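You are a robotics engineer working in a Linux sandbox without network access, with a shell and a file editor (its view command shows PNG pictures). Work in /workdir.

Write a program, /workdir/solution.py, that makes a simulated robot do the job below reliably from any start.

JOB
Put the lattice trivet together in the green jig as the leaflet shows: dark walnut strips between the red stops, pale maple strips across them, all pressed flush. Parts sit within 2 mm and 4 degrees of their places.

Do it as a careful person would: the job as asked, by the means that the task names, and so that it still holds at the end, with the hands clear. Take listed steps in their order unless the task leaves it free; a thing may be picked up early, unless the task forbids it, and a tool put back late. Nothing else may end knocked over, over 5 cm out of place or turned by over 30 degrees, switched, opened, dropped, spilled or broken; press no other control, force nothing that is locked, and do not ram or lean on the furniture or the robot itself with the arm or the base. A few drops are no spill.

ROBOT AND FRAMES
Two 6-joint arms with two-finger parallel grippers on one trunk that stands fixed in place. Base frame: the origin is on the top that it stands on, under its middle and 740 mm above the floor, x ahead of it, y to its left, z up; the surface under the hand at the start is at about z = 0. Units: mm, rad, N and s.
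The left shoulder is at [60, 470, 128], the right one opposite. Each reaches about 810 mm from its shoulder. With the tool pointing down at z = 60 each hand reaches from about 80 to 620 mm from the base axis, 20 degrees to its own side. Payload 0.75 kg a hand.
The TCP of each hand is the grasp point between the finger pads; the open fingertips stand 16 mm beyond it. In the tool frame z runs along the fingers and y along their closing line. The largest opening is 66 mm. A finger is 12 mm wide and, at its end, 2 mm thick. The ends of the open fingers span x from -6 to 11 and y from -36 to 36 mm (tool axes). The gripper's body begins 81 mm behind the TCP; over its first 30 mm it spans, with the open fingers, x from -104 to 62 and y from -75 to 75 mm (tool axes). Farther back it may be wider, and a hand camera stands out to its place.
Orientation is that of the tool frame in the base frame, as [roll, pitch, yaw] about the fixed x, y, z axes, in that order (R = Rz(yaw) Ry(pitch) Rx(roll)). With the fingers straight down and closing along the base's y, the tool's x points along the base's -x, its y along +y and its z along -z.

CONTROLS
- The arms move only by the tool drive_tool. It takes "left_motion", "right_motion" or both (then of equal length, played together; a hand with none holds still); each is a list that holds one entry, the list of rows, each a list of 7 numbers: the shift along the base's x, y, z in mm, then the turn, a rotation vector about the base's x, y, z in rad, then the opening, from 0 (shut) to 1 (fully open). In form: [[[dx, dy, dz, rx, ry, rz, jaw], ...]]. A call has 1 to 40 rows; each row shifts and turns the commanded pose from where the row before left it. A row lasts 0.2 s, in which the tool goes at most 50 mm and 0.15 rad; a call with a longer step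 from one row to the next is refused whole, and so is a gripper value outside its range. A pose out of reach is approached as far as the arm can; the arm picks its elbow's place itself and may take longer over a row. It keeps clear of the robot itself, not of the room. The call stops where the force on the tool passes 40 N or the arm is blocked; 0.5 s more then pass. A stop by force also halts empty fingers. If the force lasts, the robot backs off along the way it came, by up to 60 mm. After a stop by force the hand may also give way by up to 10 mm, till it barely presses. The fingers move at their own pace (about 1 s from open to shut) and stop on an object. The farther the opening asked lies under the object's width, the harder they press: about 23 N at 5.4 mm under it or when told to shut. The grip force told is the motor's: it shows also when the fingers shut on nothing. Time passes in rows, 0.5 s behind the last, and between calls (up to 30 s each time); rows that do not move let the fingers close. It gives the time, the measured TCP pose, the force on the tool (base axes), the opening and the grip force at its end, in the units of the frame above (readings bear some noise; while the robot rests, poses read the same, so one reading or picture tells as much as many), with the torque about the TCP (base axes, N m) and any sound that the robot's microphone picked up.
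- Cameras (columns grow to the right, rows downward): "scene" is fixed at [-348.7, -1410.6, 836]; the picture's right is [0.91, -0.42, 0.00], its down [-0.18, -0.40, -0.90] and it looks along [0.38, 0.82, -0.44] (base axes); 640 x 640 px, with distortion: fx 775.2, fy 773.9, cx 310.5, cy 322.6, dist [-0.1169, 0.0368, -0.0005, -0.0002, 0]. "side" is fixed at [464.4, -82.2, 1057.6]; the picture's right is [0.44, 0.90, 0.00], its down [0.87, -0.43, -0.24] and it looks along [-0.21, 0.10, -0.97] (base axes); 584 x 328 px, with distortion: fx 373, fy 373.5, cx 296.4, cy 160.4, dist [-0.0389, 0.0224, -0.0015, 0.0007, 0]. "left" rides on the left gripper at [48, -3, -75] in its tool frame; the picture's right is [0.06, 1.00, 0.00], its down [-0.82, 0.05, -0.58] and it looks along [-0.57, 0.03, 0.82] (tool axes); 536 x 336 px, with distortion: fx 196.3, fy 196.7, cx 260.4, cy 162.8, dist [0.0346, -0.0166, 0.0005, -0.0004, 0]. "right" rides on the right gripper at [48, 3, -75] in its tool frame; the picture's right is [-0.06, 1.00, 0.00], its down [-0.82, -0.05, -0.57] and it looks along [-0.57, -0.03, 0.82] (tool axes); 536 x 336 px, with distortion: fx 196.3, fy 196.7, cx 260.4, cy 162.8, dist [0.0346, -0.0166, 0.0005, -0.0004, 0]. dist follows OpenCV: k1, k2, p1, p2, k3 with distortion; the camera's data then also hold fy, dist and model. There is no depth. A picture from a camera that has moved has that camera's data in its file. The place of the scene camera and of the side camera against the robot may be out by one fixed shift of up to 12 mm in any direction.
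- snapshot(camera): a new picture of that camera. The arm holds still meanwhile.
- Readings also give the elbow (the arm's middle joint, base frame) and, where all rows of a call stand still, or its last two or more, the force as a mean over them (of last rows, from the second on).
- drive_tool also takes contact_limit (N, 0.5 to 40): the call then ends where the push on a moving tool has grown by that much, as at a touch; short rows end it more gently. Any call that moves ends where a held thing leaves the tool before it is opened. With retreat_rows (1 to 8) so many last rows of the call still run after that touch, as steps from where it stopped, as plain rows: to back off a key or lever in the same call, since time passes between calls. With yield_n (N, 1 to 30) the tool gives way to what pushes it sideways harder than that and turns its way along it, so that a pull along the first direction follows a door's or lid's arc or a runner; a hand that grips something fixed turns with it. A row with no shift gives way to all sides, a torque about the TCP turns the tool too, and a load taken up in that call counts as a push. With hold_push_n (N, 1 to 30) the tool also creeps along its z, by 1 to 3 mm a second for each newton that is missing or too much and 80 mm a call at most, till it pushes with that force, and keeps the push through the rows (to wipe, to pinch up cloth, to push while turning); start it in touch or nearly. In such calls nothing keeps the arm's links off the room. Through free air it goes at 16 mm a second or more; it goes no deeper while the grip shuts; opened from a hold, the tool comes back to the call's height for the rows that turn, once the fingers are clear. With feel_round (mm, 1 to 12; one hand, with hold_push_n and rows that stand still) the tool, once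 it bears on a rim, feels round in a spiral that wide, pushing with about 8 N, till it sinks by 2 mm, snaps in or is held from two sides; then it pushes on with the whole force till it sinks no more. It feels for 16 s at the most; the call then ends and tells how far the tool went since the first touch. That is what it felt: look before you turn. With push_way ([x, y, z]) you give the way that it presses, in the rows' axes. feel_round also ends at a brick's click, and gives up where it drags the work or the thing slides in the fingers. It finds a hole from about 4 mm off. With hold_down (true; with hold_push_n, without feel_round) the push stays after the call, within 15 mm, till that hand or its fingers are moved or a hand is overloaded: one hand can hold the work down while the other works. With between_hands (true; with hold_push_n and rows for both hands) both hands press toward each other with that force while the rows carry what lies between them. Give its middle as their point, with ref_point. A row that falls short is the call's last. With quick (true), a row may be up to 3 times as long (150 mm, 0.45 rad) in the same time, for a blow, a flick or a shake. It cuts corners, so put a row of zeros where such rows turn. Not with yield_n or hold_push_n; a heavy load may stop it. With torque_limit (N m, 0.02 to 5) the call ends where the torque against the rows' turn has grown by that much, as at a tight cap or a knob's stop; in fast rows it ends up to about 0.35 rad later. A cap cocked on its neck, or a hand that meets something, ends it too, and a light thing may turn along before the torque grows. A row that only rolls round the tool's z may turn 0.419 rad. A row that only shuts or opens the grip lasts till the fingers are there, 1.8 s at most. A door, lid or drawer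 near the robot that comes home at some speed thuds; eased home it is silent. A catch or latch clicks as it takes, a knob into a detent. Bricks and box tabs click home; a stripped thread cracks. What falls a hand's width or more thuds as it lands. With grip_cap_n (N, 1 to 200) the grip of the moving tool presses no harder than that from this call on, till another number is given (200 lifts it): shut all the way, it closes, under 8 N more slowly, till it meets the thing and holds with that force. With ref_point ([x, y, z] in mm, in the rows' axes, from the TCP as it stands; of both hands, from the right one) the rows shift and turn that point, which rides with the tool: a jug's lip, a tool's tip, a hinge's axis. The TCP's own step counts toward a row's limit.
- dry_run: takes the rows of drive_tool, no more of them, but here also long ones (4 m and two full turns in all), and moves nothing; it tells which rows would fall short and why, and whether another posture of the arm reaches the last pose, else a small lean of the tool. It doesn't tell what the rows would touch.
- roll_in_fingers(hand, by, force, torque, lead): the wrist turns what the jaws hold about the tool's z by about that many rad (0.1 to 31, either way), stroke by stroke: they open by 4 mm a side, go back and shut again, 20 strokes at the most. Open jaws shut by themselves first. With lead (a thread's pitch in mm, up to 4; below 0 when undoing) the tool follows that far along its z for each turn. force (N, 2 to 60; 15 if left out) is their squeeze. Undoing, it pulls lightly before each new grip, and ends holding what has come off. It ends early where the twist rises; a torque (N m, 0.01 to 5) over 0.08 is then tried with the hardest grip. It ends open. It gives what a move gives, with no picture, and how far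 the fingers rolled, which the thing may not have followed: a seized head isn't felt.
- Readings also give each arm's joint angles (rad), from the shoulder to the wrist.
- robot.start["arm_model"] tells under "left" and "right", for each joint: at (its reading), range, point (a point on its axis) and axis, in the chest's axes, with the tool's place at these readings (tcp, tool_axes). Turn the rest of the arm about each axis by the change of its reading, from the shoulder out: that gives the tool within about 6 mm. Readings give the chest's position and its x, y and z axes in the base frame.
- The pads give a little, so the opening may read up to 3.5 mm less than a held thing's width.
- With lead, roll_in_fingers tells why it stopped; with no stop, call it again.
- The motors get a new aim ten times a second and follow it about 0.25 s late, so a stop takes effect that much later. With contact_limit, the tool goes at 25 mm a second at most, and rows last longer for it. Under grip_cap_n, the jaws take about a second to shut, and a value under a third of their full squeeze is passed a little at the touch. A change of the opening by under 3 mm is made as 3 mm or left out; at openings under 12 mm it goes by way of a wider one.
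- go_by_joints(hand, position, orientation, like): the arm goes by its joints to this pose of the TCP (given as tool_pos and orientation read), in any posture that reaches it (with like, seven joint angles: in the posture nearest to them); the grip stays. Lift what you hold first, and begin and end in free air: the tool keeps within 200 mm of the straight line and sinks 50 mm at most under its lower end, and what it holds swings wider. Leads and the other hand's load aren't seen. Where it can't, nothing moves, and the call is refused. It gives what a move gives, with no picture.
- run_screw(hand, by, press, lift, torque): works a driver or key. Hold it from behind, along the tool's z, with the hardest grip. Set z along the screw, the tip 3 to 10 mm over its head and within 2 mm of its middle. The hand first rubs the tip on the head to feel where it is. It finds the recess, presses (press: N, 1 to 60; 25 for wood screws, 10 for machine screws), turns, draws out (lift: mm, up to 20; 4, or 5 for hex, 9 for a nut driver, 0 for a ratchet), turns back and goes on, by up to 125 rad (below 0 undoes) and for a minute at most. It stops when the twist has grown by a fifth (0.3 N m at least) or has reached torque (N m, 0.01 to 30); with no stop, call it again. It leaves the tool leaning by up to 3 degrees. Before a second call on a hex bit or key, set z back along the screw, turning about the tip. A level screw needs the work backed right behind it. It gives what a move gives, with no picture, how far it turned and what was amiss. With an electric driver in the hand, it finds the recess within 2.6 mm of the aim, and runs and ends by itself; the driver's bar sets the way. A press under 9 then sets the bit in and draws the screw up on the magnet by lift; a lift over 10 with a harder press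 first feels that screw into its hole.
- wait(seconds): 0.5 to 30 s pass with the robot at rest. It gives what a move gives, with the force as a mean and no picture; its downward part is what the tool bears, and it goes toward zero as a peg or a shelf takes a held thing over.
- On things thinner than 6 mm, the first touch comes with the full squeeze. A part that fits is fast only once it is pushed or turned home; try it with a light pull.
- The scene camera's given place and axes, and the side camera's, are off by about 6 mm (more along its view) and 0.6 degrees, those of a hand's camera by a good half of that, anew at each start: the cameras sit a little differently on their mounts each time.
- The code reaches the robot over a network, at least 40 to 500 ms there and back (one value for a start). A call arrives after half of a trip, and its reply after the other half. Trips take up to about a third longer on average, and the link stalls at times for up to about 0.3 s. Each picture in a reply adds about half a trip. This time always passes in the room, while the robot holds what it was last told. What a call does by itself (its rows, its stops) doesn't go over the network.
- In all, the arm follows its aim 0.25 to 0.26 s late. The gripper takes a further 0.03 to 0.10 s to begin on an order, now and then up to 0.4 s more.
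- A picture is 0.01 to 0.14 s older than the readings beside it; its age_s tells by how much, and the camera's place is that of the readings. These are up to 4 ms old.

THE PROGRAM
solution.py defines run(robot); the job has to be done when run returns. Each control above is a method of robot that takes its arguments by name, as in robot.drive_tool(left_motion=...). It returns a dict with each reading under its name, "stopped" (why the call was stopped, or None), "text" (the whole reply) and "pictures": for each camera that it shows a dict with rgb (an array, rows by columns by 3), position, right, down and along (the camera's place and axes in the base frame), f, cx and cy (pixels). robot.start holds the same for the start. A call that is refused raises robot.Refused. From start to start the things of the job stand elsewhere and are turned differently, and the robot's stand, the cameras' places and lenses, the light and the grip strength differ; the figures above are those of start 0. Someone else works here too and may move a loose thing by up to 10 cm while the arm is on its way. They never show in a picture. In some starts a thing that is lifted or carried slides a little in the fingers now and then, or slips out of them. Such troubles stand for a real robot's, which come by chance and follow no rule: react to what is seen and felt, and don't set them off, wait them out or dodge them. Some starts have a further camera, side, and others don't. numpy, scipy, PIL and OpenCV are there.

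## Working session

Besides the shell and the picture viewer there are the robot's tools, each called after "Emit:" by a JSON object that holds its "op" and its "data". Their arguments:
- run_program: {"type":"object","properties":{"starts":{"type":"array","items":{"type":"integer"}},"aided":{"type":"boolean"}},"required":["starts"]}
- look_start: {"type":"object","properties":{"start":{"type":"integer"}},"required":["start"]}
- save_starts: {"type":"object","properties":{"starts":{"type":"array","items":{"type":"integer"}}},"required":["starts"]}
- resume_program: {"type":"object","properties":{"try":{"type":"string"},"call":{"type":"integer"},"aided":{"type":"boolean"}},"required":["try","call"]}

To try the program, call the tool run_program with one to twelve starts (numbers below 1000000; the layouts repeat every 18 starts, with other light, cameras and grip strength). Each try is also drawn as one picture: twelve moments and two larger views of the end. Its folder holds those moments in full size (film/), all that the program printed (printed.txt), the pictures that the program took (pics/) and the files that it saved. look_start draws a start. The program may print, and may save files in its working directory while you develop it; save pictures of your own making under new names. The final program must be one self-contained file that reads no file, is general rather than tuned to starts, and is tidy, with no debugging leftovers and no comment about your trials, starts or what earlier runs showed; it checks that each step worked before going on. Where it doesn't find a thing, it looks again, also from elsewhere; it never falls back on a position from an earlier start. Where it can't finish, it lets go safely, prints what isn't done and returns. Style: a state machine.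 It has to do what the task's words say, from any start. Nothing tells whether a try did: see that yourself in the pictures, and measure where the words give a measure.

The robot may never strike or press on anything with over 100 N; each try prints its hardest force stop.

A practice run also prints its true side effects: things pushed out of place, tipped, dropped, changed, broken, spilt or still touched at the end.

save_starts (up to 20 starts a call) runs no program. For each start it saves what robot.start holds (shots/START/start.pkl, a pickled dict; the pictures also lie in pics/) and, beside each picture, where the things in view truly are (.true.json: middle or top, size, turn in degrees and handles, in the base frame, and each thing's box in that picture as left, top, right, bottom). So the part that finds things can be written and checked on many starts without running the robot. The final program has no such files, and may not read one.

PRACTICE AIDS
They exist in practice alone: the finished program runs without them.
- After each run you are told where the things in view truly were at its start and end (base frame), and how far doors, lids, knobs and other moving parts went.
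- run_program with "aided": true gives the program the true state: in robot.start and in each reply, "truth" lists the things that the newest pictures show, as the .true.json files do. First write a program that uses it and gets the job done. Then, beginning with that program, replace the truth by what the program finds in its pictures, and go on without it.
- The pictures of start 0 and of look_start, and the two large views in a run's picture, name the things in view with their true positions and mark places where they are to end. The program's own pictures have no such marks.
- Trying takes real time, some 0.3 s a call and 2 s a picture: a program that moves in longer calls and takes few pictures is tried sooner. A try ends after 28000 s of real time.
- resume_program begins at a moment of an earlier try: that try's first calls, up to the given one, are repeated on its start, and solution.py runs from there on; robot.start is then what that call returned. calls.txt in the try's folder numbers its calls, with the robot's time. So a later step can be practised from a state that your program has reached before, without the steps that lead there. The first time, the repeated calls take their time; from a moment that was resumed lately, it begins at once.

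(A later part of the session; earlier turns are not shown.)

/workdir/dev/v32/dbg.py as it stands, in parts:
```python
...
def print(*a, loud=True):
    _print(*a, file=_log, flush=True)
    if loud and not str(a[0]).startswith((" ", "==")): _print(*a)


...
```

```bash
cd /workdir && cat dev/p3.py; cat dev/dbg.py
```

```text
# ---------------------------------------------------------------- arms

JOINTS = [0, 1, 3, 4, 5, 6]
STIFFNESS = np.array([60.0, 310.0, 300.0, 60.0, 60.0, 30.0]) * 1000
ROW_SHIFT, ROW_TURN = 48.0, 0.14
REACH = 585.0
# How much each joint's sag and dead band may change over a move of one radian,
# and how far the tool strays from its aim in any one call.
LAG_DRIFT = np.array([1, 12, 12, 3, 4, 1, 4, 4, 3, 1.5, 1.5, 2]) * 1e-3
SCATTER = np.array([0.7, 0.7, 0.9, 2e-3, 2e-3, 2.5e-3])


class Stopped(Exception):
    """A move could not be made to its end."""


class Blocked(Stopped):
    """A move through what should be free air has ended on something."""


def fingers_at(pose, lean=0.0):
    """The tool with its fingertips at a pose: pointing down, looking along x, its wrist drawn back by lean."""
    return pose @ frame(axes=rotation((0, -lean, 0)) @ np.diag([-1.0, 1.0, -1.0])) @ frame(-TIP)


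def drawn_back(tool, distance, sideways=0.0):
    """A pose of the tool, moved back along its fingers and toward its camera's side."""
    return tool @ frame((sideways, 0, -distance))


class Arm:
    """One arm: its kinematics, what its readings lack, and moves that allow for friction.

    A joint comes to rest short of its command by a sag and by a dead band against the
    way it went.  Both are learnt from each free move and added to the next.
    """

    def __init__(self, robot, hand):
        self.robot, self.hand = robot, hand
        model, chest = robot.start["arm_model"][hand], np.array(robot.start["chest position"])
        self.points = np.array(model["point"])[JOINTS] + chest
        self.axes = np.array(model["axis"])[JOINTS]
        self.axes /= np.linalg.norm(self.axes, axis=1)[:, None]
        self.home = np.array(model["at"])[JOINTS]
        self.home_pose = frame(model["tcp"] + chest, Rotation.from_matrix(np.array(model["tool_axes"]).T).as_matrix())
        self.shoulder = self.points[1]
        self.side = np.sign(self.shoulder[1])
        self.offsets, self.error = np.zeros(6), np.zeros(6)
        self.sag, self.band = np.array([[0, -14, -10, 0, 0, 0], [5, 9, 6, 2, 2, 4]]) * 1e-3
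        self.lag_cov = np.diag((LAG_DRIFT / 2) ** 2)
        self.take(robot.start)
        self.command, self.opening = self.angles, FULL_OPENING
        self.read_mount = inverse(self.read_pose) @ Picture(robot.start["pictures"][hand]).read_pose
        self.mount = None

    def take(self, reply):
        self.angles = np.array(reply[self.hand + "_joint angles"])[JOINTS]
        self.width = reply[self.hand + "_width"]
        self.force = np.array(reply[self.hand + "_ft_force"])
        self.refine(frame(reply[self.hand + "_tool_pos"],
                          Rotation.from_euler("xyz", reply[self.hand + "_orientation"]).as_matrix()))

    def refine(self, read_pose):
        """Makes the joint angles agree with a reading of the tool's pose, which is finer than theirs."""
        self.read_pose = read_pose
        pose, slopes = self.forward(self.angles)
        self.angles = self.angles + np.linalg.solve(slopes, gap(read_pose, pose))

    def picture(self):
        """A new picture of the hand camera.  Its place tells how far the arm has crept."""
        picture = Picture(self.robot.snapshot(camera=self.hand)["pictures"][self.hand])
        self.refine(picture.read_pose @ inverse(self.read_mount))
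        if self.mount is not None:
            picture.hide_fingers(self.mount, self.width)
        return picture

    def forward(self, angles):
        """The tool's pose at these joint angles, and how each joint changes it."""
        chain, points, axes = np.eye(4), [], []
        for point, axis, angle in zip(self.points, self.axes, angles - self.home):
            points.append(apply(chain, point))
            axes.append(chain[:3, :3] @ axis)
            turn = rotation(axis * angle)
            chain = chain @ frame(point - turn @ point, turn)
        pose = chain @ self.home_pose
        return pose, np.hstack([np.cross(axes, pose[:3, 3] - points), axes]).T

    def solve(self, pose, angles):
        """The joint readings, near the given ones, at which the tool truly has this pose."""
        goal, angles = moved(pose, -self.error), angles + self.offsets
        for _ in range(40):
            there, slopes = self.forward(angles)
            step = np.linalg.solve(slopes, gap(goal, there))
            angles = angles + step / max(1, abs(step).max() / 0.3)
            if abs(step).max() < 1e-4:
                return angles - self.offsets
        raise Stopped("the pose is out of reach")

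    @property
    def pose(self):
        return moved(self.forward(self.angles + self.offsets)[0], self.error)

    def wrist(self, pose):
        """Where the wrist lies from the shoulder at this pose of the tool."""
        return pose[:3, 3] - 200 * pose[:3, 2] - self.shoulder

    def stretch(self, pose):
        return np.linalg.norm(self.wrist(pose))

    def bearing(self, point):
        return np.arctan2(point[1] - self.shoulder[1], point[0] - self.shoulder[0])

    def twist(self, pose):
        """The camera's heading, counted from straight away from the shoulder."""
        return wrap(heading(pose @ HALF_TURN) - self.bearing(pose[:3, 3]))

    def within_reach(self, pose):
        """The pose, shifted toward or away from the shoulder as far as need be."""
        wrist = self.wrist(pose)
        out = np.linalg.norm(wrist[:2])
        wanted = np.clip(out, 240, np.sqrt((REACH - 20) ** 2 - wrist[2] ** 2))
        return frame(np.r_[wrist[:2] * (wanted / out - 1), 0]) @ pose

    def line(self, start, goal, speed, about=np.eye(4)):
        """Poses from start to goal that ease in and out.  The frame about, on the tool, goes straight."""
        turn = self.twist(goal) + self.bearing(goal[:3, 3]) - self.twist(start) - self.bearing(start[:3, 3])
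        turn = np.array([0, 0, 0, 0, 0, turn])
        rest = gap(moved(goal @ about, -turn), start @ about)
        count = int(max(np.linalg.norm(rest[:3]), 260 * np.linalg.norm((rest + turn)[3:])) * 1.5 / speed) + 2
        shares = (1 - np.cos(np.linspace(0, np.pi, count + 1)[1:])) / 2
        return [moved(moved(start @ about, rest * share), turn * share) @ inverse(about) for share in shares]

    def route(self, goals, speed=35.0, about=np.eye(4)):
        starts = [self.pose, *goals]
        return [pose for start, goal in zip(starts, goals) for pose in self.line(start, goal, speed, about)]

    def rows(self, commands):
        poses = [self.forward(command)[0] for command in (self.command, *commands)]
        return [gap(pose, last) for last, pose in zip(poses, poses[1:])]

    def path(self, poses):
        """The joint angles at each of a row of poses."""
        return list(itertools.accumulate(poses, lambda last, pose: self.solve(pose, last), initial=self.angles))[1:]

    def motion(self, rows):
        return {self.hand + "_motion": [[[*map(float, row), self.opening / FULL_OPENING] for row in rows]]}

    def can_play(self, rows):
        text = self.robot.dry_run(**self.motion(rows))["text"]
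        if "fall short" in text: print("   dry:", text[:200])  #DBG
        return "fall short" not in text

    def can_follow(self, poses):
        """Asks the robot whether the tool can pass through these poses."""
        try:
            commands = self.path(poses)
        except Stopped:
            return False
        chosen = np.unique(np.linspace(0, len(poses) - 1, 36).round().astype(int))
        return self.can_play(self.rows([commands[i] for i in chosen]))

    def send(self, commands):
        """Plays joint commands as rows of the tool."""
        rows = []
        for step in self.rows(commands):
            parts = int(max(np.linalg.norm(step[:3]) / ROW_SHIFT, np.linalg.norm(step[3:]) / ROW_TURN)) + 1
            rows += [step / parts] * parts
        for first in range(0, len(rows), 40):
            reply = self.robot.drive_tool(**self.motion(rows[first:first + 40]))
            self.take(reply)
            if reply["stopped"] or "approached as far as" in reply["text"]:
                self.command = self.angles
                raise Stopped(reply["stopped"] or "the arm fell short of its aim")
        self.command = commands[-1]

    def follow(self, path, free=True):
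        """Takes the joints along a path, one step a row; free tells that it should end without touching."""
        angles, way, commands = self.angles, np.zeros(6), []
        for goal in path:
            going = abs(goal - angles) > 1.2e-3
            way, angles = np.where(going, np.sign(goal - angles), way), np.where(going, goal, angles)
            commands.append(np.where(way, goal, angles) + self.sag + way * self.band)
        self.lag_cov += np.diag((LAG_DRIFT * (0.03 + np.linalg.norm(angles - self.angles))) ** 2)
        self.send(commands)
        miss = self.forward(self.angles)[0][:3, 3] - self.forward(path[-1])[0][:3, 3]
        if np.linalg.norm(miss) > 40:
            self.command = self.angles
            raise Stopped("the arm fell short of its aim")
        if free and miss[2] > 4 and self.force[2] > 10:
            raise Blocked("something is in the way")
        if free and way.any():
            self.learn(way)

    def learn(self, way):
        """Updates sag and dead band from where the joints that moved have come to rest."""
        used = np.flatnonzero(way)
        rows = np.hstack([np.eye(6), np.diag(way)])[used]
        noise = (np.linalg.inv(self.forward(self.angles)[1]) * SCATTER)[used]
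        gain = self.lag_cov @ rows.T @ np.linalg.inv(rows @ self.lag_cov @ rows.T + noise @ noise.T)
        change = gain @ (self.command - self.angles - self.sag - way * self.band)[used]
        self.sag, self.band = self.sag + change[:6], np.maximum(self.band + change[6:], 0)
        self.lag_cov -= gain @ rows @ self.lag_cov

    def go(self, *goals, speed=35.0, free=True, about=np.eye(4)):
        self.follow(self.path(self.route(goals, speed, about)), free)

    def approach(self, pose):
        """Comes down to a pose with a run-up of every joint, so that friction acts alike each time."""
        goal = self.solve(pose, self.angles)
        down = goal - self.solve(raised(pose, 8), goal)
        run_up = np.where(down < -5e-4, -1, 1) * np.maximum(abs(down), 8e-3)
        halfway = (self.angles + goal - run_up) / 2
        self.follow([halfway] + [goal - run_up * share for share in (1, 1, 0.7, 0.35, 0.1, 0)])

    def jump(self, pose):
        """Goes by the joints, which also makes the robot's commanded pose known."""
        command = self.solve(pose, self.angles) + self.sag
        goal = self.forward(command)[0]
        self.take(self.robot.go_by_joints(hand=self.hand, position=goal[:3, 3].tolist(),
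                                          orientation=Rotation.from_matrix(goal[:3, :3]).as_euler("xyz").tolist(),
                                          like=np.insert(command, 2, 0).tolist()))
        self.command = command

    def lift_off(self, height):
        """Lifts the tool from where it has stopped: straight up, else toward its shoulder or off the trunk."""
        place = self.pose[:2, 3]
        slants = [way / np.linalg.norm(way) for way in (self.shoulder[:2] - place, place)]
        ways = [[np.r_[slant, 1, 0, 0, 0] * height / 8] * 8 for slant in (np.zeros(2), *slants)]
        self.take(self.robot.drive_tool(**self.motion(next(filter(self.can_play, ways), ways[0]))))
        self.jump(self.pose)

    def set_opening(self, opening):
        if opening != self.opening:
            self.opening = opening
            self.send([self.command])

    def push(self, *forces):
        """Presses straight down from where the tool stands, with one force (N) a row."""
        yielding = -self.forward(self.angles)[1][2] / STIFFNESS
        friction = self.band * np.clip(yielding / 2e-4, -1, 1)
        self.send([self.angles + self.sag + force * yielding + (force > 0) * friction for force in forces])


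_print, _log = print, open("log.txt", "w")
def print(*a, loud=True):
    _print(*a, file=_log, flush=True)
    if loud and not str(a[0]).startswith((" ", "==")): _print(*a)


class DEBUG:
    n = 0
    dump = True
    robot = None
    reply = None
    np.set_printoptions(precision=1, suppress=True, linewidth=220)

    def state(job, state):
        if DEBUG.robot is None:
            DEBUG.robot = job.robot
            for name in ("drive_tool", "snapshot"):
                def wrapped(_f=getattr(job.robot, name), _n=name, **k):
                    r = _f(**k); DEBUG.calls += 1
                    if _n == "snapshot": DEBUG.reply = r; DEBUG.n += 1
                    else:
                        DEBUG.time, DEBUG.text = r["time"], r["text"]
                        for line in r["text"].split("\n"):
                            if "sound" in line or "heard" in line: print("      SOUND", line)
                    return r
                setattr(job.robot, name, wrapped)
        print(f"== {state.name} t={DEBUG.time} pic={DEBUG.n}")
    time = 0
    calls = 0

    def note(*a):
        print("  ", *[round(float(x), 1) if isinstance(x, (float, np.floating)) else x for x in a])

    def look(bench, arm, picture, camera, bodies, blockers):
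        import pickle, copy
        DEBUG.bodies, DEBUG.blockers, DEBUG.arm = bodies, blockers, arm
        print("      look", DEBUG.n, arm.hand, [(b.shown, round(b.support, 2)) for b in bodies if b.shown > 15], "err", arm.error * [1, 1, 1, 57, 57, 57])

    def show(picture, camera, strips, tag, prior=None):
        import pickle, os
        truth = (DEBUG.reply or {}).get("truth") or []
        for s in strips:
            t = min((t for t in truth if WOOD_NAMES[s.wood] in t["name"]), key=lambda t: np.linalg.norm(t["centre"] - s.pose[:3, 3]), default=None)
            print("      ", tag, WOOD_NAMES[s.wood], s.length, s.pose[:3, 3], round(heading(s.pose) / DEG, 1), "sup", round(s.support, 2), s.shown, "roll", round(np.arctan2(s.pose[2, 1], s.pose[2, 2]) / DEG), "like", round(s.likeness, 2), [int(e) for e in s.ends],
                  "" if t is None else f"truth {t['size'][0]} {t['centre']} {t['yaw']} tilt {t.get('tilt')} {t.get('foot_top_z')}")
        pack = lambda b: (getattr(b, "wood", None), getattr(b, "length", None), b.pose)
        pickle.dump(dict(data=DEBUG.reply["pictures"], free=np.packbits(picture.free), camera=camera, strips=[pack(s) for s in strips], bodies=[pack(b) for b in DEBUG.bodies],
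                         blockers=[pack(b) for b in DEBUG.blockers], prior=prior, truth=truth, tool=DEBUG.arm.pose), open(f"d{DEBUG.n:03d}{tag}.pkl", "wb")) if DEBUG.dump else None
        im = cv2.resize(picture.rgb[:, :, ::-1].astype(np.uint8), None, fx=2, fy=2, interpolation=cv2.INTER_CUBIC)
        allb = [*[b for b in DEBUG.bodies if not (tag.startswith('slot') and b.shape is strips[0].shape and np.linalg.norm(b.pose[:3, 3] - strips[0].pose[:3, 3]) < 15)], *strips]
        for b in allb:
            i, px, n, kk, w = visible_edges(picture, camera, b, allb)
            if not len(i): continue
            t, f = picture.find_edges(px, n, kk, 2.5); ok = f & (np.linalg.norm(t - px, axis=1) < 1.3)
            for p, o in zip(px, ok): cv2.circle(im, tuple(np.rint((p + .5) * 2 - .5).astype(int)), 1, ((255, 80, 0) if b not in strips else (0, 255, 0)) if o else (0, 0, 255), -1)
        im = np.ascontiguousarray(im[::-1, ::-1]); cv2.putText(im, f"{DEBUG.n} {tag}", (10, 30), 0, 1, (0, 255, 255), 2)
        cv2.imwrite(f"v{DEBUG.n:03d}{tag}.jpg", im, [1, 80])


DROPS = 0.0
if DROPS:
    _carry, _rng = Job.carry, None
    def carry(self):
        global _rng
        move, arm = self.move, self.move.arm
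        _rng = _rng or np.random.default_rng(int(abs(arm.home_pose[0, 3]) * 1000))
        if move.strip.roll or self.setbacks.count(len(self.bench.filled)) > 2 or _rng.random() > DROPS:
            return _carry(self)
        stages = [aloft(arm.pose @ self.held.pose), *move.way[1:]] + [raised(move.goal, 10 if move.strip.wood == WALNUT else 24)] * bool(move.slot)
        route = arm.route([p @ inverse(self.held.pose) for p in stages], 28, self.held.pose)
        k = int(_rng.integers(3, len(route) + 4)); roll = _rng.choice([0, 0, 0, -40, 40]) * (k < len(route) - 6)
        arm.follow(arm.path(route[:k]))
        if roll: arm.go(rolled(raised(arm.pose @ self.held.pose, 10), roll * DEG) @ inverse(self.held.pose), about=self.held.pose)
        print(f"   TESTDROP {k}/{len(route)} roll {roll}")
        arm.opening = 40
        if roll or k >= len(route): arm.send([arm.command])
        else: arm.follow(arm.path(route[k:k + 3]), free=False)
        arm.go(raised(arm.pose, 25)); arm.set_opening(0)
        raise Stopped("test drop")
    Job.carry = carry


BESIDE = 0.0
if BESIDE:
    _carry2, _rng2 = Job.carry, np.random.default_rng(5)
    def carry(self):
        move, arm = self.move, self.move.arm
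        if not move.slot or self.setbacks.count(len(self.bench.filled)) > 0 or _rng2.random() > BESIDE:
            return _carry2(self)
        d, z = [(126, 10), (133, 5), (128, 10)][int(_rng2.integers(3))]
        rel = inverse(self.bench.jig) @ move.goal
        rel[:3, 3] = (-d, 0, z) if move.strip.wood == WALNUT else (0, -d, z)
        place = self.bench.jig @ rel
        tools = [p @ inverse(self.held.pose) for p in [aloft(arm.pose @ self.held.pose), *move.way[1:], aloft(place), place]]
        if not arm.can_follow(arm.route(tools, 28, self.held.pose)): return _carry2(self)
        arm.go(*tools[:-1], speed=28, about=self.held.pose); self.bench.look(arm, self.held); arm.go(tools[-1], speed=8, free=False)
        print(f"   TESTDROP beside {d}")
        arm.set_opening(50); arm.go(raised(arm.pose, 35)); arm.set_opening(0)
        raise Stopped("test drop")
    Job.carry = carry
```

```bash
cd /workdir && cat > dev/mos.py <<'E'
import cv2,numpy as np,glob,sys
d=sys.argv[1]; ns=sys.argv[2].split(','); per=int(sys.argv[3]) if len(sys.argv)>3 else 3
ims=[]
for n in ns:
    f=[g for g in glob.glob(f'/workdir/runs/{d}/pics/{int(n):03d}_*.png')][0]
    im=np.ascontiguousarray(cv2.imread(f)[::-1,::-1]); cv2.putText(im,n,(5,25),0,0.8,(0,255,255),2); ims.append(im)
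ims+=[ims[0]*0]*(-len(ims)%per)
cv2.imwrite('/workdir/tmp/a.png',np.vstack([np.hstack(ims[i:i+per]) for i in range(0,len(ims),per)]))
E
python dev/mos.py 039_start412 291,295,297,302,306,310,313,317,320,326,336,348,351,354,359 3; for n in 297 302 306 310 313 317 320 326 336 348 351 354 359; do echo $n $(cut -c1-140 runs/039_start412/pics/${n}_right.json); done; grep snap runs/039_start412/calls.txt | sed -n 50,75p
```

```text
297 {"position": [193.5, 3.3, 100.2], "right": [-0.9993, 0.0296, -0.0217], "down": [-0.0016, 0.5533, 0.8329], "along": [0.0367, 0.8324, -0.5529]
302 {"position": [278.1, -10.8, 135.2], "right": [-0.9992, 0.0338, -0.0209], "down": [0.0026, 0.5784, 0.8157], "along": [0.0397, 0.815, -0.5781]
306 {"position": [282.8, -204.0, 100.6], "right": [-0.9998, 0.0182, -0.0086], "down": [0.0039, 0.5896, 0.8076], "along": [0.0198, 0.8074, -0.589
310 {"position": [280.4, -208.4, 87.1], "right": [-0.9998, 0.0172, -0.0123], "down": [0.0002, 0.5896, 0.8077], "along": [0.0211, 0.8075, -0.5894
313 {"position": [282.5, -199.9, 103.5], "right": [-0.9997, 0.0219, -0.0134], "down": [0.0028, 0.6123, 0.7906], "along": [0.0256, 0.7903, -0.612
317 {"position": [281.5, -207.9, 87.5], "right": [-0.9999, 0.0087, -0.0071], "down": [-0.0006, 0.5947, 0.804], "along": [0.0112, 0.804, -0.5946]
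320 {"position": [282.4, -201.2, 102.6], "right": [-0.9997, 0.0215, -0.008], "down": [0.0064, 0.5941, 0.8044], "along": [0.022, 0.8041, -0.5941]
326 {"position": [281.2, -207.6, 87.8], "right": [-0.9998, 0.0191, -0.0056], "down": [0.0069, 0.594, 0.8044], "along": [0.0187, 0.8043, -0.594],
336 {"position": [263.6, -145.2, 155.7], "right": [-1.0, 0.0046, -0.0033], "down": [0.001, 0.7157, 0.6984], "along": [0.0055, 0.6984, -0.7157],
348 {"position": [269.9, -198.3, 172.1], "right": [-0.9992, 0.0037, -0.0392], "down": [-0.0197, 0.817, 0.5764], "along": [0.0341, 0.5767, -0.816
351 {"position": [251.5, -117.4, 190.5], "right": [0.03, 0.9972, 0.0683], "down": [0.7736, -0.0664, 0.6302], "along": [0.6329, 0.0339, -0.7734],
354 {"position": [259.8, -11.2, 157.2], "right": [0.9916, -0.0073, 0.1293], "down": [-0.0822, -0.807, 0.5848], "along": [0.1, -0.5904, -0.8008],
359 {"position": [300.4, -102.6, 209.2], "right": [-0.0486, -0.9967, 0.0653], "down": [-0.8668, 0.0747, 0.493], "along": [-0.4963, -0.0326, -0.8
206 343.9 s snapshot
209 350.4 s snapshot
213 355.9 s snapshot
219 362.4 s snapshot
222 367.9 s snapshot
228 377.8 s snapshot
230 380.2 s snapshot
246 412.6 s snapshot
248 415.0 s snapshot
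251 418.2 s snapshot
255 425.3 s snapshot
257 427.9 s snapshot
262 435.4 s snapshot
265 440.7 s snapshot
269 446.2 s snapshot
272 449.1 s snapshot
276 454.6 s snapshot
279 457.6 s snapshot
284 465.4 s snapshot
294 482.9 s snapshot
305 500.1 s snapshot
308 505.7 s snapshot
311 511.3 s snapshot
315 525.6 s snapshot
324 534.5 s snapshot
327 536.5 s snapshot
```

View /workdir/tmp/a.png

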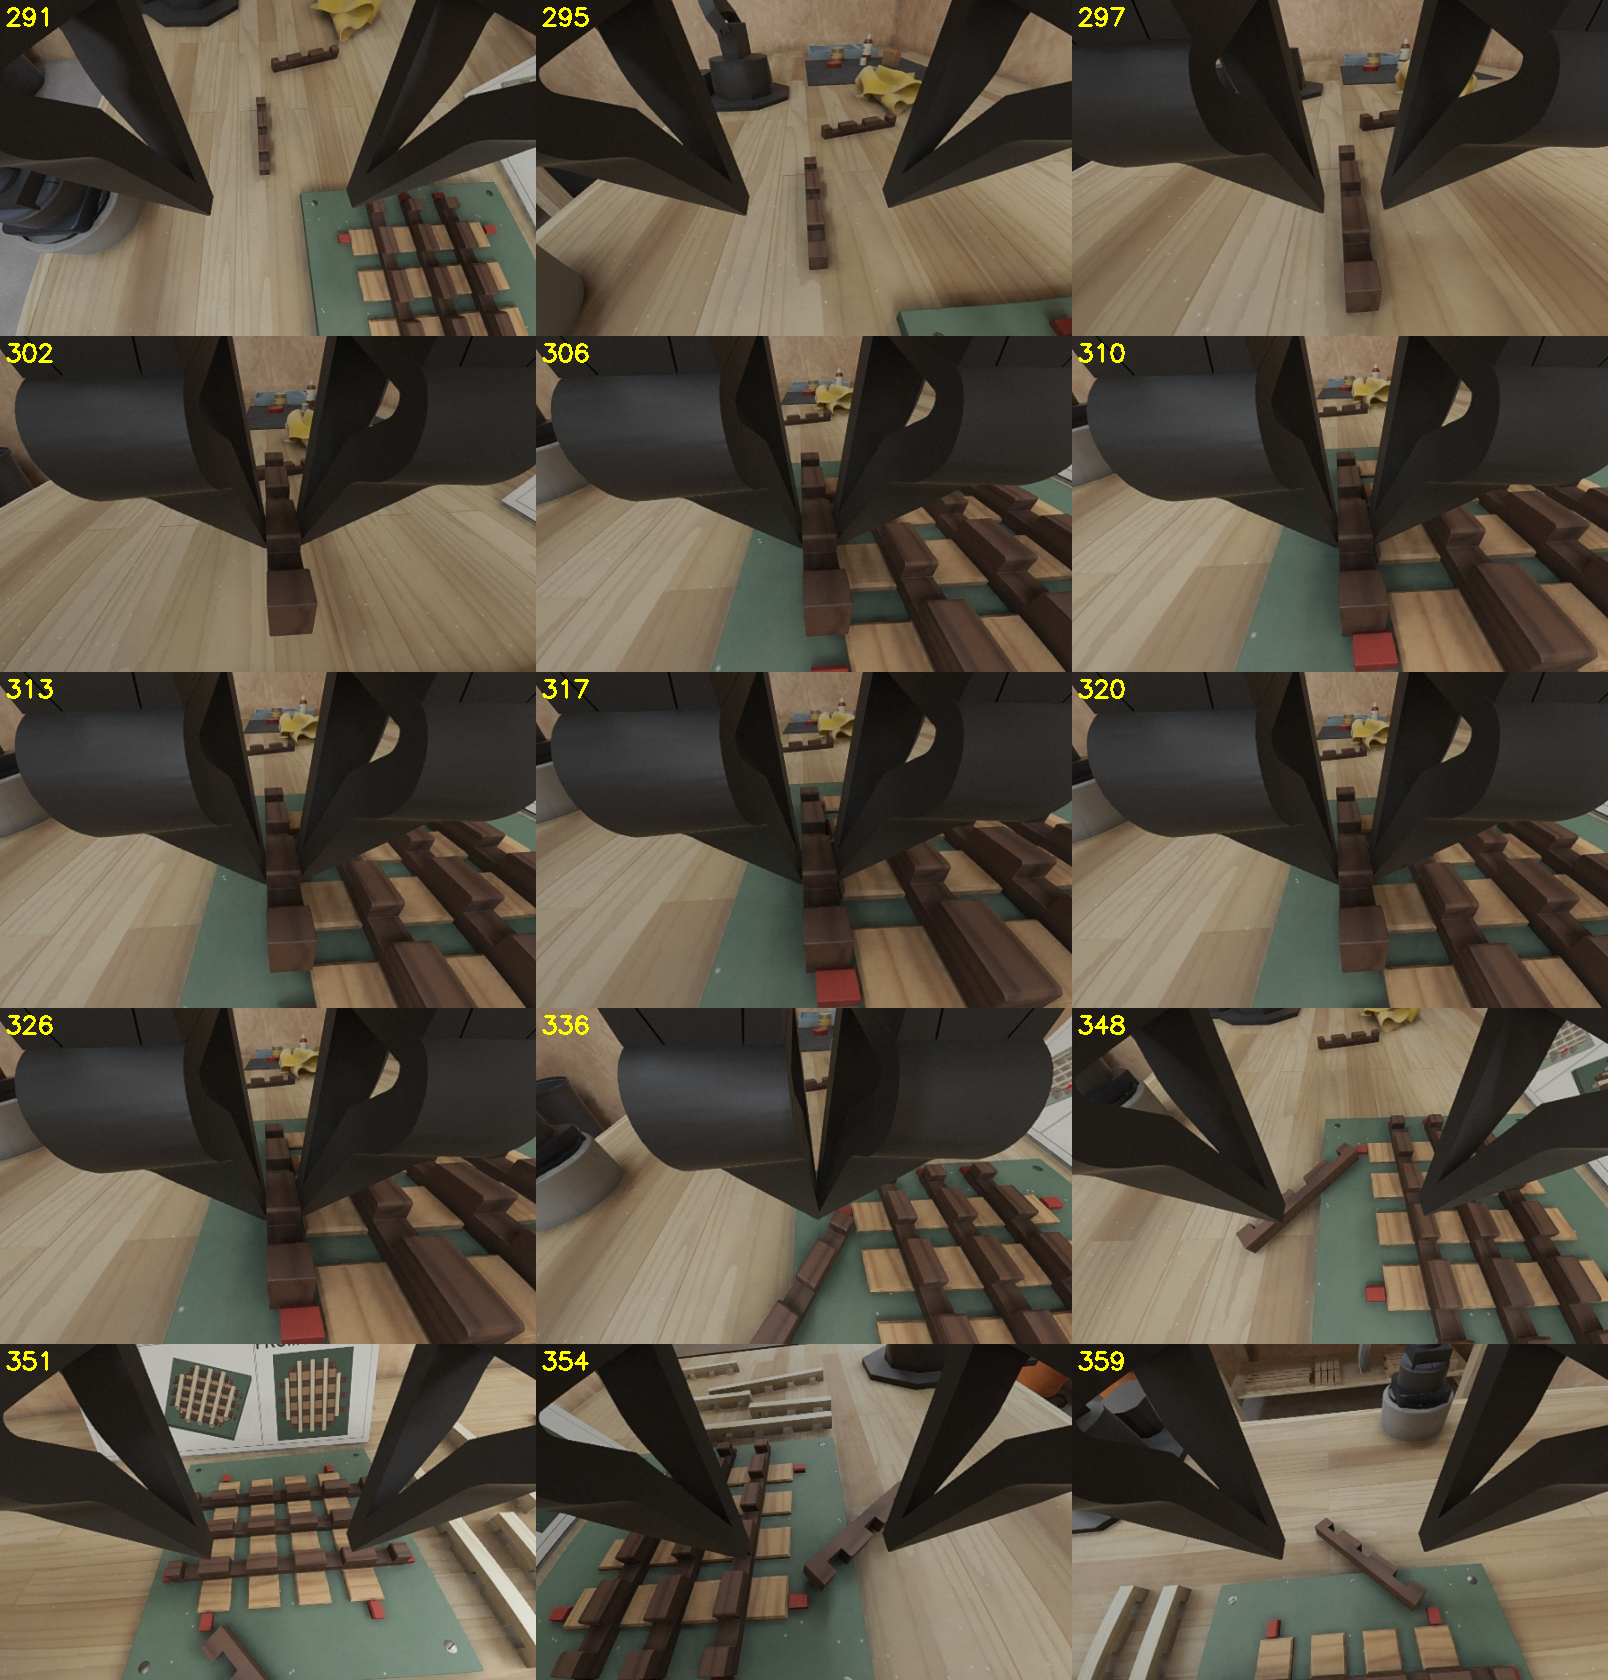

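```bash
cd /workdir && cat > solution.py <<'E'
import numpy as np
def run(robot):
    r = robot.start
    print({k: r[k] for k in r if k.startswith("right") or k in ("time", "stopped")})
    r = robot.snapshot(camera="right")
    for t in r.get("truth", []):
        if "short walnut" in t["name"]: print(t)
E
cat dev/p1.py | sed -n 1,140p
```

```text
"""Assembles the lattice trivet in its jig.

The arms are soft and their readings are off, so every fine move is closed over
the hand cameras: edge models of the jig, the strips and the fingertips are
fitted to the pictures.  A state machine (class Job) takes each strip through
finding, gripping, carrying, seating, pressing and checking.

Units are mm, rad and N.  Poses are 4 x 4 matrices; a small change of a pose is
a shift and a rotation vector about the pose's own origin, in world axes.
"""
import itertools
from contextlib import suppress
from dataclasses import dataclass, replace
from enum import Enum, auto

import cv2
import numpy as np
from scipy.spatial import ConvexHull
from scipy.spatial.transform import Rotation

DEG, QUARTER = np.pi / 180, np.pi / 2

# The kit.  A strip's frame lies in its middle: x along it, z up as it is built in.
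PITCH = 42.0
LONG, SHORT = 208.0, 124.0
WIDTH, HEIGHT = 14.0, 18.0
NOTCH, CHAMFER = 14.4, 1.5
# The jig's frame lies in the middle of its plate's top, y along the walnut strips.
PLATE_HALF, PLATE_TOP = 124.0, 12.0
BLOCK_HALF, BLOCK_TOP = 13.7, 3.7

# The gripper: opening and the middle of the fingers' ends in the tool frame.
FULL_OPENING = 66.0
TIP = np.array([3.0, 0.0, 16.5])


# ---------------------------------------------------------------- poses

def rotation(vector):
    return cv2.Rodrigues(np.asarray(vector, float))[0]


def frame(position=(0, 0, 0), axes=np.eye(3)):
    pose = np.eye(4)
    pose[:3, :3], pose[:3, 3] = axes, position
    return pose


def level(x, y, z, yaw):
    return frame((x, y, z), rotation((0, 0, yaw)))


def rolled(pose, angle):
    return pose @ frame(axes=rotation((angle, 0, 0)))


def raised(pose, height):
    return frame((0, 0, height)) @ pose


def inverse(pose):
    return frame(-pose[:3, :3].T @ pose[:3, 3], pose[:3, :3].T)


def moved(pose, change):
    return frame(pose[:3, 3] + change[:3], rotation(change[3:]) @ pose[:3, :3])


def gap(goal, pose):
    """The change that takes pose to goal."""
    turn = Rotation.from_matrix(goal[:3, :3] @ pose[:3, :3].T).as_rotvec()
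    return np.r_[goal[:3, 3] - pose[:3, 3], turn]


def apply(pose, points):
    return np.asarray(points, float) @ pose[:3, :3].T + pose[:3, 3]


def heading(pose):
    return np.arctan2(pose[1, 0], pose[0, 0])


def wrap(angle, period=2 * np.pi):
    return (angle + period / 2) % period - period / 2


def spread(pose, shift, turn, pivot=None):
    """Covariance of a pose from deviations in mm and degrees along its own axes."""
    axes = np.kron(np.eye(2), pose[:3, :3])
    if pivot is not None:
        axes[:3, 3:] = np.cross(pose[:3, :3].T, pose[:3, 3] - pivot).T
    sigma = np.r_[np.broadcast_to(shift, 3), np.broadcast_to(turn, 3) * DEG]
    return axes @ np.diag(sigma ** 2) @ axes.T


HALF_TURN = level(0, 0, 0, np.pi)
```

Emit:
{"op": "resume_program", "data": {"try": "039_start412", "call": 286, "aided": true}}

```text
start 412: the program ran to its end; ended at 468 s after 1 calls; force stops 0; side effects: none; picture: runs/040_start412/film.png
truly, at the start (base frame, mm): long walnut strip middle [317.0, 37.0, 9.0], turned 8.0 degrees; long walnut strip middle [380.0, 133.0, 9.0], turned 3.0 degrees; long walnut strip middle [355.0, 185.0, 9.0], turned -3.0 degrees; short walnut strip middle [292.0, 87.0, 9.0], turned 2.0 degrees; short walnut strip middle [284.0, 255.0, 9.0], turned 15.0 degrees; long maple strip middle [348.0, -288.0, 9.0], turned 1.0 degrees; long maple strip middle [475.0, -381.0, 9.0], turned 2.0 degrees; long maple strip middle [348.0, -434.0, 9.0], turned 11.0 degrees; short maple strip middle [302.0, -337.0, 9.0], turned -2.0 degrees; short maple strip middle [486.0, -545.0, 9.0], turned 7.0 degrees; leaflet middle [623.0, -55.0, 133.0], turned -92.0 degrees; buffing cloth middle [390.0, 415.0, 21.0], its own corners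 [[401.0, 412.0, 1.0], [413.0, 489.0, 1.0], [317.0, 429.0, 1.0], [355.0, 295.0, 10.0]], 19% lying open
truly, at the end (base frame, mm): long walnut strip middle [329.0, -120.0, 21.0], turned 90.0 degrees; long walnut strip middle [371.0, -120.0, 21.0], turned -90.0 degrees; long walnut strip middle [413.0, -120.0, 21.0], turned -90.0 degrees; short walnut strip middle [285.0, -120.0, 21.0], turned -90.0 degrees; short walnut strip middle [284.0, 255.0, 9.0], turned 15.0 degrees; long maple strip middle [348.0, -288.0, 9.0], turned 1.0 degrees; long maple strip middle [475.0, -381.0, 9.0], turned 2.0 degrees; long maple strip middle [348.0, -434.0, 9.0], turned 11.0 degrees; short maple strip middle [302.0, -337.0, 9.0], turned -2.0 degrees; short maple strip middle [486.0, -545.0, 9.0], turned 7.0 degrees; buffing cloth middle [390.0, 415.0, 21.0], its own corners [[401.0, 412.0, 1.0], [413.0, 489.0, 1.0], [317.0, 429.0, 1.0], [355.0, 295.0, 10.0]], 19% lying open; leaflet middle [623.0, -55.0, 133.0], turned -92.0 degrees; cork rubbing block middle [516.0, 760.0, 25.0], turned -70.0 degrees
{'stopped': None, 'time': 467.9, 'right_tool_pos': [278.4, -138.6, 32.5], 'right_orientation': [-3.127, 0.314, -1.522], 'right_ft_force': [-4.1, -2.1, 4.3], 'right_mean force': [-2.75, -2.4, 4.06], 'right_ft_torque': [-0.22, 0.0, -0.14], 'right_width': 26.9, 'right_finger_force': 0.1, 'right_joint angles': [0.89, 0.187, 0.0, 2.066, 0.321, 0.668, -0.96], 'right_elbow': [132.0, -381.0, 412.0], "right joints allow a turn about the tool's z of": [4.014, -2.094]}
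{'name': 'short walnut strip', 'centre': [285.0, -120.0, 21.0], 'size': [124.0, 14.0, 18.0], 'yaw': -90.0, 'tilt': 0, 'foot_top_z': [12.0, 30.0]}
{'name': 'short walnut strip', 'centre': [284.0, 255.0, 9.0], 'size': [124.0, 14.0, 18.0], 'yaw': 15.0, 'tilt': 0, 'foot_top_z': [0.0, 18.0]}
```

Emit:
{"op": "resume_program", "data": {"try": "039_start412", "call": 287, "aided": true}}

```text
start 412: the program ran to its end; ended at 471 s after 1 calls; force stops 0; side effects: none; picture: runs/041_start412/film.png
truly, at the start (base frame, mm): long walnut strip middle [317.0, 37.0, 9.0], turned 8.0 degrees; long walnut strip middle [380.0, 133.0, 9.0], turned 3.0 degrees; long walnut strip middle [355.0, 185.0, 9.0], turned -3.0 degrees; short walnut strip middle [292.0, 87.0, 9.0], turned 2.0 degrees; short walnut strip middle [284.0, 255.0, 9.0], turned 15.0 degrees; long maple strip middle [348.0, -288.0, 9.0], turned 1.0 degrees; long maple strip middle [475.0, -381.0, 9.0], turned 2.0 degrees; long maple strip middle [348.0, -434.0, 9.0], turned 11.0 degrees; short maple strip middle [302.0, -337.0, 9.0], turned -2.0 degrees; short maple strip middle [486.0, -545.0, 9.0], turned 7.0 degrees; leaflet middle [623.0, -55.0, 133.0], turned -92.0 degrees; buffing cloth middle [390.0, 415.0, 21.0], its own corners [[401.0, 412.0, 1.0], [413.0, 489.0, 1.0], [317.0, 429.0, 1.0], [355.0, 295.0, 10.0]], 19% lying open
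truly, at the end (base frame, mm): long walnut strip middle [329.0, -120.0, 21.0], turned 90.0 degrees; long walnut strip middle [371.0, -120.0, 21.0], turned -90.0 degrees; long walnut strip middle [413.0, -120.0, 21.0], turned -90.0 degrees; short walnut strip middle [285.0, -120.0, 21.0], turned -90.0 degrees; short walnut strip middle [284.0, 255.0, 9.0], turned 15.0 degrees; long maple strip middle [348.0, -288.0, 9.0], turned 1.0 degrees; long maple strip middle [475.0, -381.0, 9.0], turned 2.0 degrees; long maple strip middle [348.0, -434.0, 9.0], turned 11.0 degrees; short maple strip middle [302.0, -337.0, 9.0], turned -2.0 degrees; short maple strip middle [486.0, -545.0, 9.0], turned 7.0 degrees; buffing cloth middle [390.0, 415.0, 21.0], its own corners [[401.0, 412.0, 1.0], [413.0, 489.0, 1.0], [317.0, 429.0, 1.0], [355.0, 295.0, 10.0]], 19% lying open; leaflet middle [623.0, -55.0, 133.0], turned -92.0 degrees; cork rubbing block middle [516.0, 760.0, 25.0], turned -70.0 degrees
{'stopped': None, 'time': 470.2, 'right_tool_pos': [280.0, -138.4, 32.6], 'right_orientation': [3.133, 0.278, -1.517], 'right_ft_force': [-21.4, -18.3, 16.2], 'right_ft_torque': [-0.15, -0.05, -0.39], 'right_width': 25.0, 'right_finger_force': 0.0, 'right_joint angles': [0.89, 0.209, 0.0, 2.025, 0.29, 0.728, -0.937], 'right_elbow': [136.0, -376.0, 408.8], "right joints allow a turn about the tool's z of": [4.014, -2.094]}
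{'name': 'short walnut strip', 'centre': [285.0, -120.0, 21.0], 'size': [124.0, 14.0, 18.0], 'yaw': -90.0, 'tilt': 0, 'foot_top_z': [12.0, 30.0]}
{'name': 'short walnut strip', 'centre': [284.0, 255.0, 9.0], 'size': [124.0, 14.0, 18.0], 'yaw': 15.0, 'tilt': 0, 'foot_top_z': [0.0, 18.0]}
```

Emit:
{"op": "resume_program", "data": {"try": "039_start412", "call": 289, "aided": true}}

```text
start 412: the program ran to its end; ended at 477 s after 1 calls; force stops 0; side effects: none; picture: runs/042_start412/film.png
truly, at the start (base frame, mm): long walnut strip middle [317.0, 37.0, 9.0], turned 8.0 degrees; long walnut strip middle [380.0, 133.0, 9.0], turned 3.0 degrees; long walnut strip middle [355.0, 185.0, 9.0], turned -3.0 degrees; short walnut strip middle [292.0, 87.0, 9.0], turned 2.0 degrees; short walnut strip middle [284.0, 255.0, 9.0], turned 15.0 degrees; long maple strip middle [348.0, -288.0, 9.0], turned 1.0 degrees; long maple strip middle [475.0, -381.0, 9.0], turned 2.0 degrees; long maple strip middle [348.0, -434.0, 9.0], turned 11.0 degrees; short maple strip middle [302.0, -337.0, 9.0], turned -2.0 degrees; short maple strip middle [486.0, -545.0, 9.0], turned 7.0 degrees; leaflet middle [623.0, -55.0, 133.0], turned -92.0 degrees; buffing cloth middle [390.0, 415.0, 21.0], its own corners [[401.0, 412.0, 1.0], [413.0, 489.0, 1.0], [317.0, 429.0, 1.0], [355.0, 295.0, 10.0]], 19% lying open
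truly, at the end (base frame, mm): long walnut strip middle [329.0, -120.0, 21.0], turned 90.0 degrees; long walnut strip middle [371.0, -120.0, 21.0], turned -90.0 degrees; long walnut strip middle [413.0, -120.0, 21.0], turned -90.0 degrees; short walnut strip middle [284.0, -120.0, 21.0], turned -90.0 degrees; short walnut strip middle [284.0, 255.0, 9.0], turned 15.0 degrees; long maple strip middle [348.0, -288.0, 9.0], turned 1.0 degrees; long maple strip middle [475.0, -381.0, 9.0], turned 2.0 degrees; long maple strip middle [348.0, -434.0, 9.0], turned 11.0 degrees; short maple strip middle [302.0, -337.0, 9.0], turned -2.0 degrees; short maple strip middle [486.0, -545.0, 9.0], turned 7.0 degrees; buffing cloth middle [390.0, 415.0, 21.0], its own corners [[401.0, 412.0, 1.0], [413.0, 489.0, 1.0], [317.0, 429.0, 1.0], [355.0, 295.0, 10.0]], 19% lying open; leaflet middle [623.0, -55.0, 133.0], turned -92.0 degrees; cork rubbing block middle [516.0, 760.0, 25.0], turned -70.0 degrees
{'stopped': None, 'time': 475.7, 'right_tool_pos': [280.8, -138.5, 32.5], 'right_orientation': [3.122, 0.267, -1.506], 'right_ft_force': [-25.5, -21.1, 23.1], 'right_ft_torque': [-0.65, 0.22, -0.41], 'right_width': 24.0, 'right_finger_force': 0.0, 'right_joint angles': [0.887, 0.218, 0.0, 2.009, 0.286, 0.752, -0.946], 'right_elbow': [138.0, -375.0, 407.8], "right joints allow a turn about the tool's z of": [4.014, -2.094]}
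{'name': 'short walnut strip', 'centre': [284.0, -120.0, 21.0], 'size': [124.0, 14.0, 18.0], 'yaw': -90.0, 'tilt': 0, 'foot_top_z': [12.0, 30.0]}
{'name': 'short walnut strip', 'centre': [284.0, 255.0, 9.0], 'size': [124.0, 14.0, 18.0], 'yaw': 15.0, 'tilt': 0, 'foot_top_z': [0.0, 18.0]}
```

Emit:
{"op": "resume_program", "data": {"try": "039_start412", "call": 290, "aided": true}}

```text
start 412: the program ran to its end; ended at 479 s after 1 calls; force stops 0; side effects: none; picture: runs/043_start412/film.png
truly, at the start (base frame, mm): long walnut strip middle [317.0, 37.0, 9.0], turned 8.0 degrees; long walnut strip middle [380.0, 133.0, 9.0], turned 3.0 degrees; long walnut strip middle [355.0, 185.0, 9.0], turned -3.0 degrees; short walnut strip middle [292.0, 87.0, 9.0], turned 2.0 degrees; short walnut strip middle [284.0, 255.0, 9.0], turned 15.0 degrees; long maple strip middle [348.0, -288.0, 9.0], turned 1.0 degrees; long maple strip middle [475.0, -381.0, 9.0], turned 2.0 degrees; long maple strip middle [348.0, -434.0, 9.0], turned 11.0 degrees; short maple strip middle [302.0, -337.0, 9.0], turned -2.0 degrees; short maple strip middle [486.0, -545.0, 9.0], turned 7.0 degrees; leaflet middle [623.0, -55.0, 133.0], turned -92.0 degrees; buffing cloth middle [390.0, 415.0, 21.0], its own corners [[401.0, 412.0, 1.0], [413.0, 489.0, 1.0], [317.0, 429.0, 1.0], [355.0, 295.0, 10.0]], 19% lying open
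truly, at the end (base frame, mm): long walnut strip middle [329.0, -120.0, 21.0], turned 90.0 degrees; long walnut strip middle [371.0, -120.0, 21.0], turned -90.0 degrees; long walnut strip middle [413.0, -120.0, 21.0], turned -90.0 degrees; short walnut strip middle [266.0, -118.0, 21.0], turned -104.0 degrees; short walnut strip middle [284.0, 255.0, 9.0], turned 15.0 degrees; long maple strip middle [348.0, -288.0, 9.0], turned 1.0 degrees; long maple strip middle [475.0, -381.0, 9.0], turned 2.0 degrees; long maple strip middle [348.0, -434.0, 9.0], turned 11.0 degrees; short maple strip middle [302.0, -337.0, 9.0], turned -2.0 degrees; short maple strip middle [486.0, -545.0, 9.0], turned 7.0 degrees; buffing cloth middle [390.0, 415.0, 21.0], its own corners [[401.0, 412.0, 1.0], [413.0, 489.0, 1.0], [317.0, 429.0, 1.0], [355.0, 295.0, 10.0]], 19% lying open; leaflet middle [623.0, -55.0, 133.0], turned -92.0 degrees; cork rubbing block middle [516.0, 760.0, 25.0], turned -70.0 degrees
{'stopped': None, 'time': 478.6, 'right_tool_pos': [257.1, -138.5, 34.9], 'right_orientation': [3.119, 0.264, -1.505], 'right_ft_force': [3.6, 4.2, -2.2], 'right_ft_torque': [-0.04, 0.11, 0.01], 'right_width': 28.3, 'right_finger_force': 0.0, 'right_joint angles': [0.939, 0.176, 0.0, 2.061, 0.279, 0.735, -0.894], 'right_elbow': [126.0, -380.0, 412.8], "right joints allow a turn about the tool's z of": [3.84, -2.094]}
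{'name': 'short walnut strip', 'centre': [266.0, -118.0, 21.0], 'size': [124.0, 14.0, 18.0], 'yaw': -104.0, 'tilt': 0, 'foot_top_z': [12.0, 30.0]}
{'name': 'short walnut strip', 'centre': [284.0, 255.0, 9.0], 'size': [124.0, 14.0, 18.0], 'yaw': 15.0, 'tilt': 0, 'foot_top_z': [0.0, 18.0]}
```

```bash
cd /workdir && cat > solution.py <<'E'
import numpy as np
def run(robot):
    r = robot.start
    print(r["text"][:900])
E
grep -h -A3 "slid" runs/03[67]_start*/log.txt | grep slid | head -60
```

```text
   slid [-2.  -0.3  0.3] F [-5.7  8.6  0.5]
   slid [1.4 0.7 1.2] F [ 5.4 -8.8 -1.8]
   slid [ 4.2  1.7 -1.7] F [ 3.9 -2.3 -0.7]
   slid [-0.2 -0.6  3. ] F [-9.3  8.8 -0.4]
   slid [-3.4 -1.9 -0.2] F [-4.7  8.1  0.6]
   slid [ 1.2  0.4 -1.6] F [ 4.6 -9.1 -1.4]
   slid [7.9 3.3 0.7] F [11.  -9.3  0.4]
   slid [-1.1  1.2  0.2] F [-10.6  10.4   2. ]
   slid [1.5 0.7 2.8] F [10.6 -9.6 -0.8]
   slid [-0.4 -1.3  1.8] F [-9.1  7.8 -0.4]
   slid [-3.3 -0.9 -0. ] F [-6.1  7.5  0.9]
   slid [ 3.2 -1.3 -1.5] F [ 6.3 -8.6  0.6]
   slid [ 5.   2.3 -0.8] F [10.5 -9.4  0.7]
   slid [1.  0.2 1.8] F [-7.8  7.8  0. ]
   slid [-2.5 -3.8  0.7] F [-5.2  3.7  1.7]
   slid [ 2.7 -0.4 -2.2] F [ 5.6 -8.8 -0.4]
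   slid [ 3.9  1.8 -1.3] F [10.6 -7.2 -1.3]
   slid [-0.7 -1.4  1.3] F [-7.9  6.  -0.4]
   slid [-3.5 -0.2 -0.8] F [-4.1  9.4  1.1]
   slid [ 5.   0.5 -1.5] F [ 3.  -6.1 -0.9]
   slid [2.4 0.2 1.5] F [ 8.3  5.  -2.3]
   slid [0.6 0.4 1.3] F [-5.8 -3.4 -0.2]
   slid [-3.8 -2.3  4.8] F [-3.4  9.   1.1]
   slid [ 0.6 -0.7 -0.2] F [ 3.3 -9.9  0. ]
   slid [ 4.5  1.  -0.9] F [ 7.4 -7.9 -0.3]
   slid [ 1.3 -2.   8.2] F [-3.6  5.6 -0.1]
   slid 5 [7.9 0.6 1.2] F [-6.3 -5.   1.6]
   slid 5 [-8.7  0.3  3. ] F [ 6.6  4.6 -1.9]
   slid 5 [ 8.  -1.3  0.6] F [-6.4  7.7  0.2]
   slid 5 [-8.4  1.8  0.5] F [11.2 -9.3 -1.1]
   slid 5 [ 7.7 -1.2  0.8] F [-5.8  9.4 -0.7]
   slid 5 [-4.5  0.9  0.7] F [ 7.8 -7.3 -0.3]
   slid 9 [-8.   1.1  0.7] F [ 7.8 -8.1  0.5]
   slid 5 [ 9.  -1.1  1. ] F [-5.9  6.7  2.2]
   slid 5 [-6.4  2.7  0.1] F [10.4 -5.5  0.1]
   slid 9 [-8.5  3.6  0.7] F [11.  -6.9 -0.7]
   slid 5 [ 8.3 -0.8  0.6] F [-3.8  5.6  0.2]
   slid 5 [-9.1  0.4  3.3] F [ 8.2  7.  -1.9]
   slid 5 [ 7.8 -1.8  1.6] F [-4.3  8.4  0.7]
   slid 5 [-3.9  1.6  1.3] F [ 7.7 -7.2  0.5]
   slid 9 [-7.2  1.9  1.3] F [ 8.  -8.   1.3]
```

Emit:
{"op": "resume_program", "data": {"try": "039_start412", "call": 289}}

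```text
start 412: the program ran to its end; ended at 476 s after 0 calls; force stops 0; side effects: trivet jig is still touched; picture: runs/044_start412/film.png
truly, at the start (base frame, mm): long walnut strip middle [317.0, 37.0, 9.0], turned 8.0 degrees; long walnut strip middle [380.0, 133.0, 9.0], turned 3.0 degrees; long walnut strip middle [355.0, 185.0, 9.0], turned -3.0 degrees; short walnut strip middle [292.0, 87.0, 9.0], turned 2.0 degrees; short walnut strip middle [284.0, 255.0, 9.0], turned 15.0 degrees; long maple strip middle [348.0, -288.0, 9.0], turned 1.0 degrees; long maple strip middle [475.0, -381.0, 9.0], turned 2.0 degrees; long maple strip middle [348.0, -434.0, 9.0], turned 11.0 degrees; short maple strip middle [302.0, -337.0, 9.0], turned -2.0 degrees; short maple strip middle [486.0, -545.0, 9.0], turned 7.0 degrees; leaflet middle [623.0, -55.0, 133.0], turned -92.0 degrees; buffing cloth middle [390.0, 415.0, 21.0], its own corners [[401.0, 412.0, 1.0], [413.0, 489.0, 1.0], [317.0, 429.0, 1.0], [355.0, 295.0, 10.0]], 19% lying open
truly, at the end (base frame, mm): long walnut strip middle [329.0, -120.0, 21.0], turned 90.0 degrees; long walnut strip middle [371.0, -120.0, 21.0], turned -90.0 degrees; long walnut strip middle [413.0, -120.0, 21.0], turned -90.0 degrees; short walnut strip middle [285.0, -120.0, 21.0], turned -90.0 degrees; short walnut strip middle [284.0, 255.0, 9.0], turned 15.0 degrees; long maple strip middle [348.0, -288.0, 9.0], turned 1.0 degrees; long maple strip middle [475.0, -381.0, 9.0], turned 2.0 degrees; long maple strip middle [348.0, -434.0, 9.0], turned 11.0 degrees; short maple strip middle [302.0, -337.0, 9.0], turned -2.0 degrees; short maple strip middle [486.0, -545.0, 9.0], turned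 7.0 degrees; buffing cloth middle [390.0, 415.0, 21.0], its own corners [[401.0, 412.0, 1.0], [413.0, 489.0, 1.0], [317.0, 429.0, 1.0], [355.0, 295.0, 10.0]], 19% lying open; leaflet middle [623.0, -55.0, 133.0], turned -92.0 degrees; cork rubbing block middle [516.0, 760.0, 25.0], turned -70.0 degrees
time: 475.7
left_tool_pos: [275.4, 460.0, 196.5]
left_orientation: [3.105, -0.003, -3.121]
left_ft_force: [-0.9, -1.7, -0.4]
left_ft_torque: [0.04, -0.08, 0.0]
left_width: 28.2
left_finger_force: 0.0
left_joint angles: [0.08, -0.468, 0.0, 2.128, -0.037, 1.489, 0.105]
left_elbow: [-21.9, 477.0, 423.0]
right_tool_pos: [280.8, -138.5, 32.5]
right_orientation: [3.122, 0.267, -1.506]
right_ft_force: [-25.5, -21.1, 23.1]
right_ft_torque: [-0.65, 0.22, -0.41]
right_width: 24.0
right_finger_force: 0.0
right_joint angles: [0.887, 0.218, 0.0, 2.009, 0.286, 0.752, -0.946]
right_elbow: [138.0, -375.0, 407.8]
right joints allow a turn about the tool's z of: [4.014, -2.094]
chest position: [-0.1, -0.0, 128.1]
chest axes: [[1.0, 0.0, 0.0002], [0.0, 1.0, -0.0001], [-0.0002, 0.0001, 1.0]]
```

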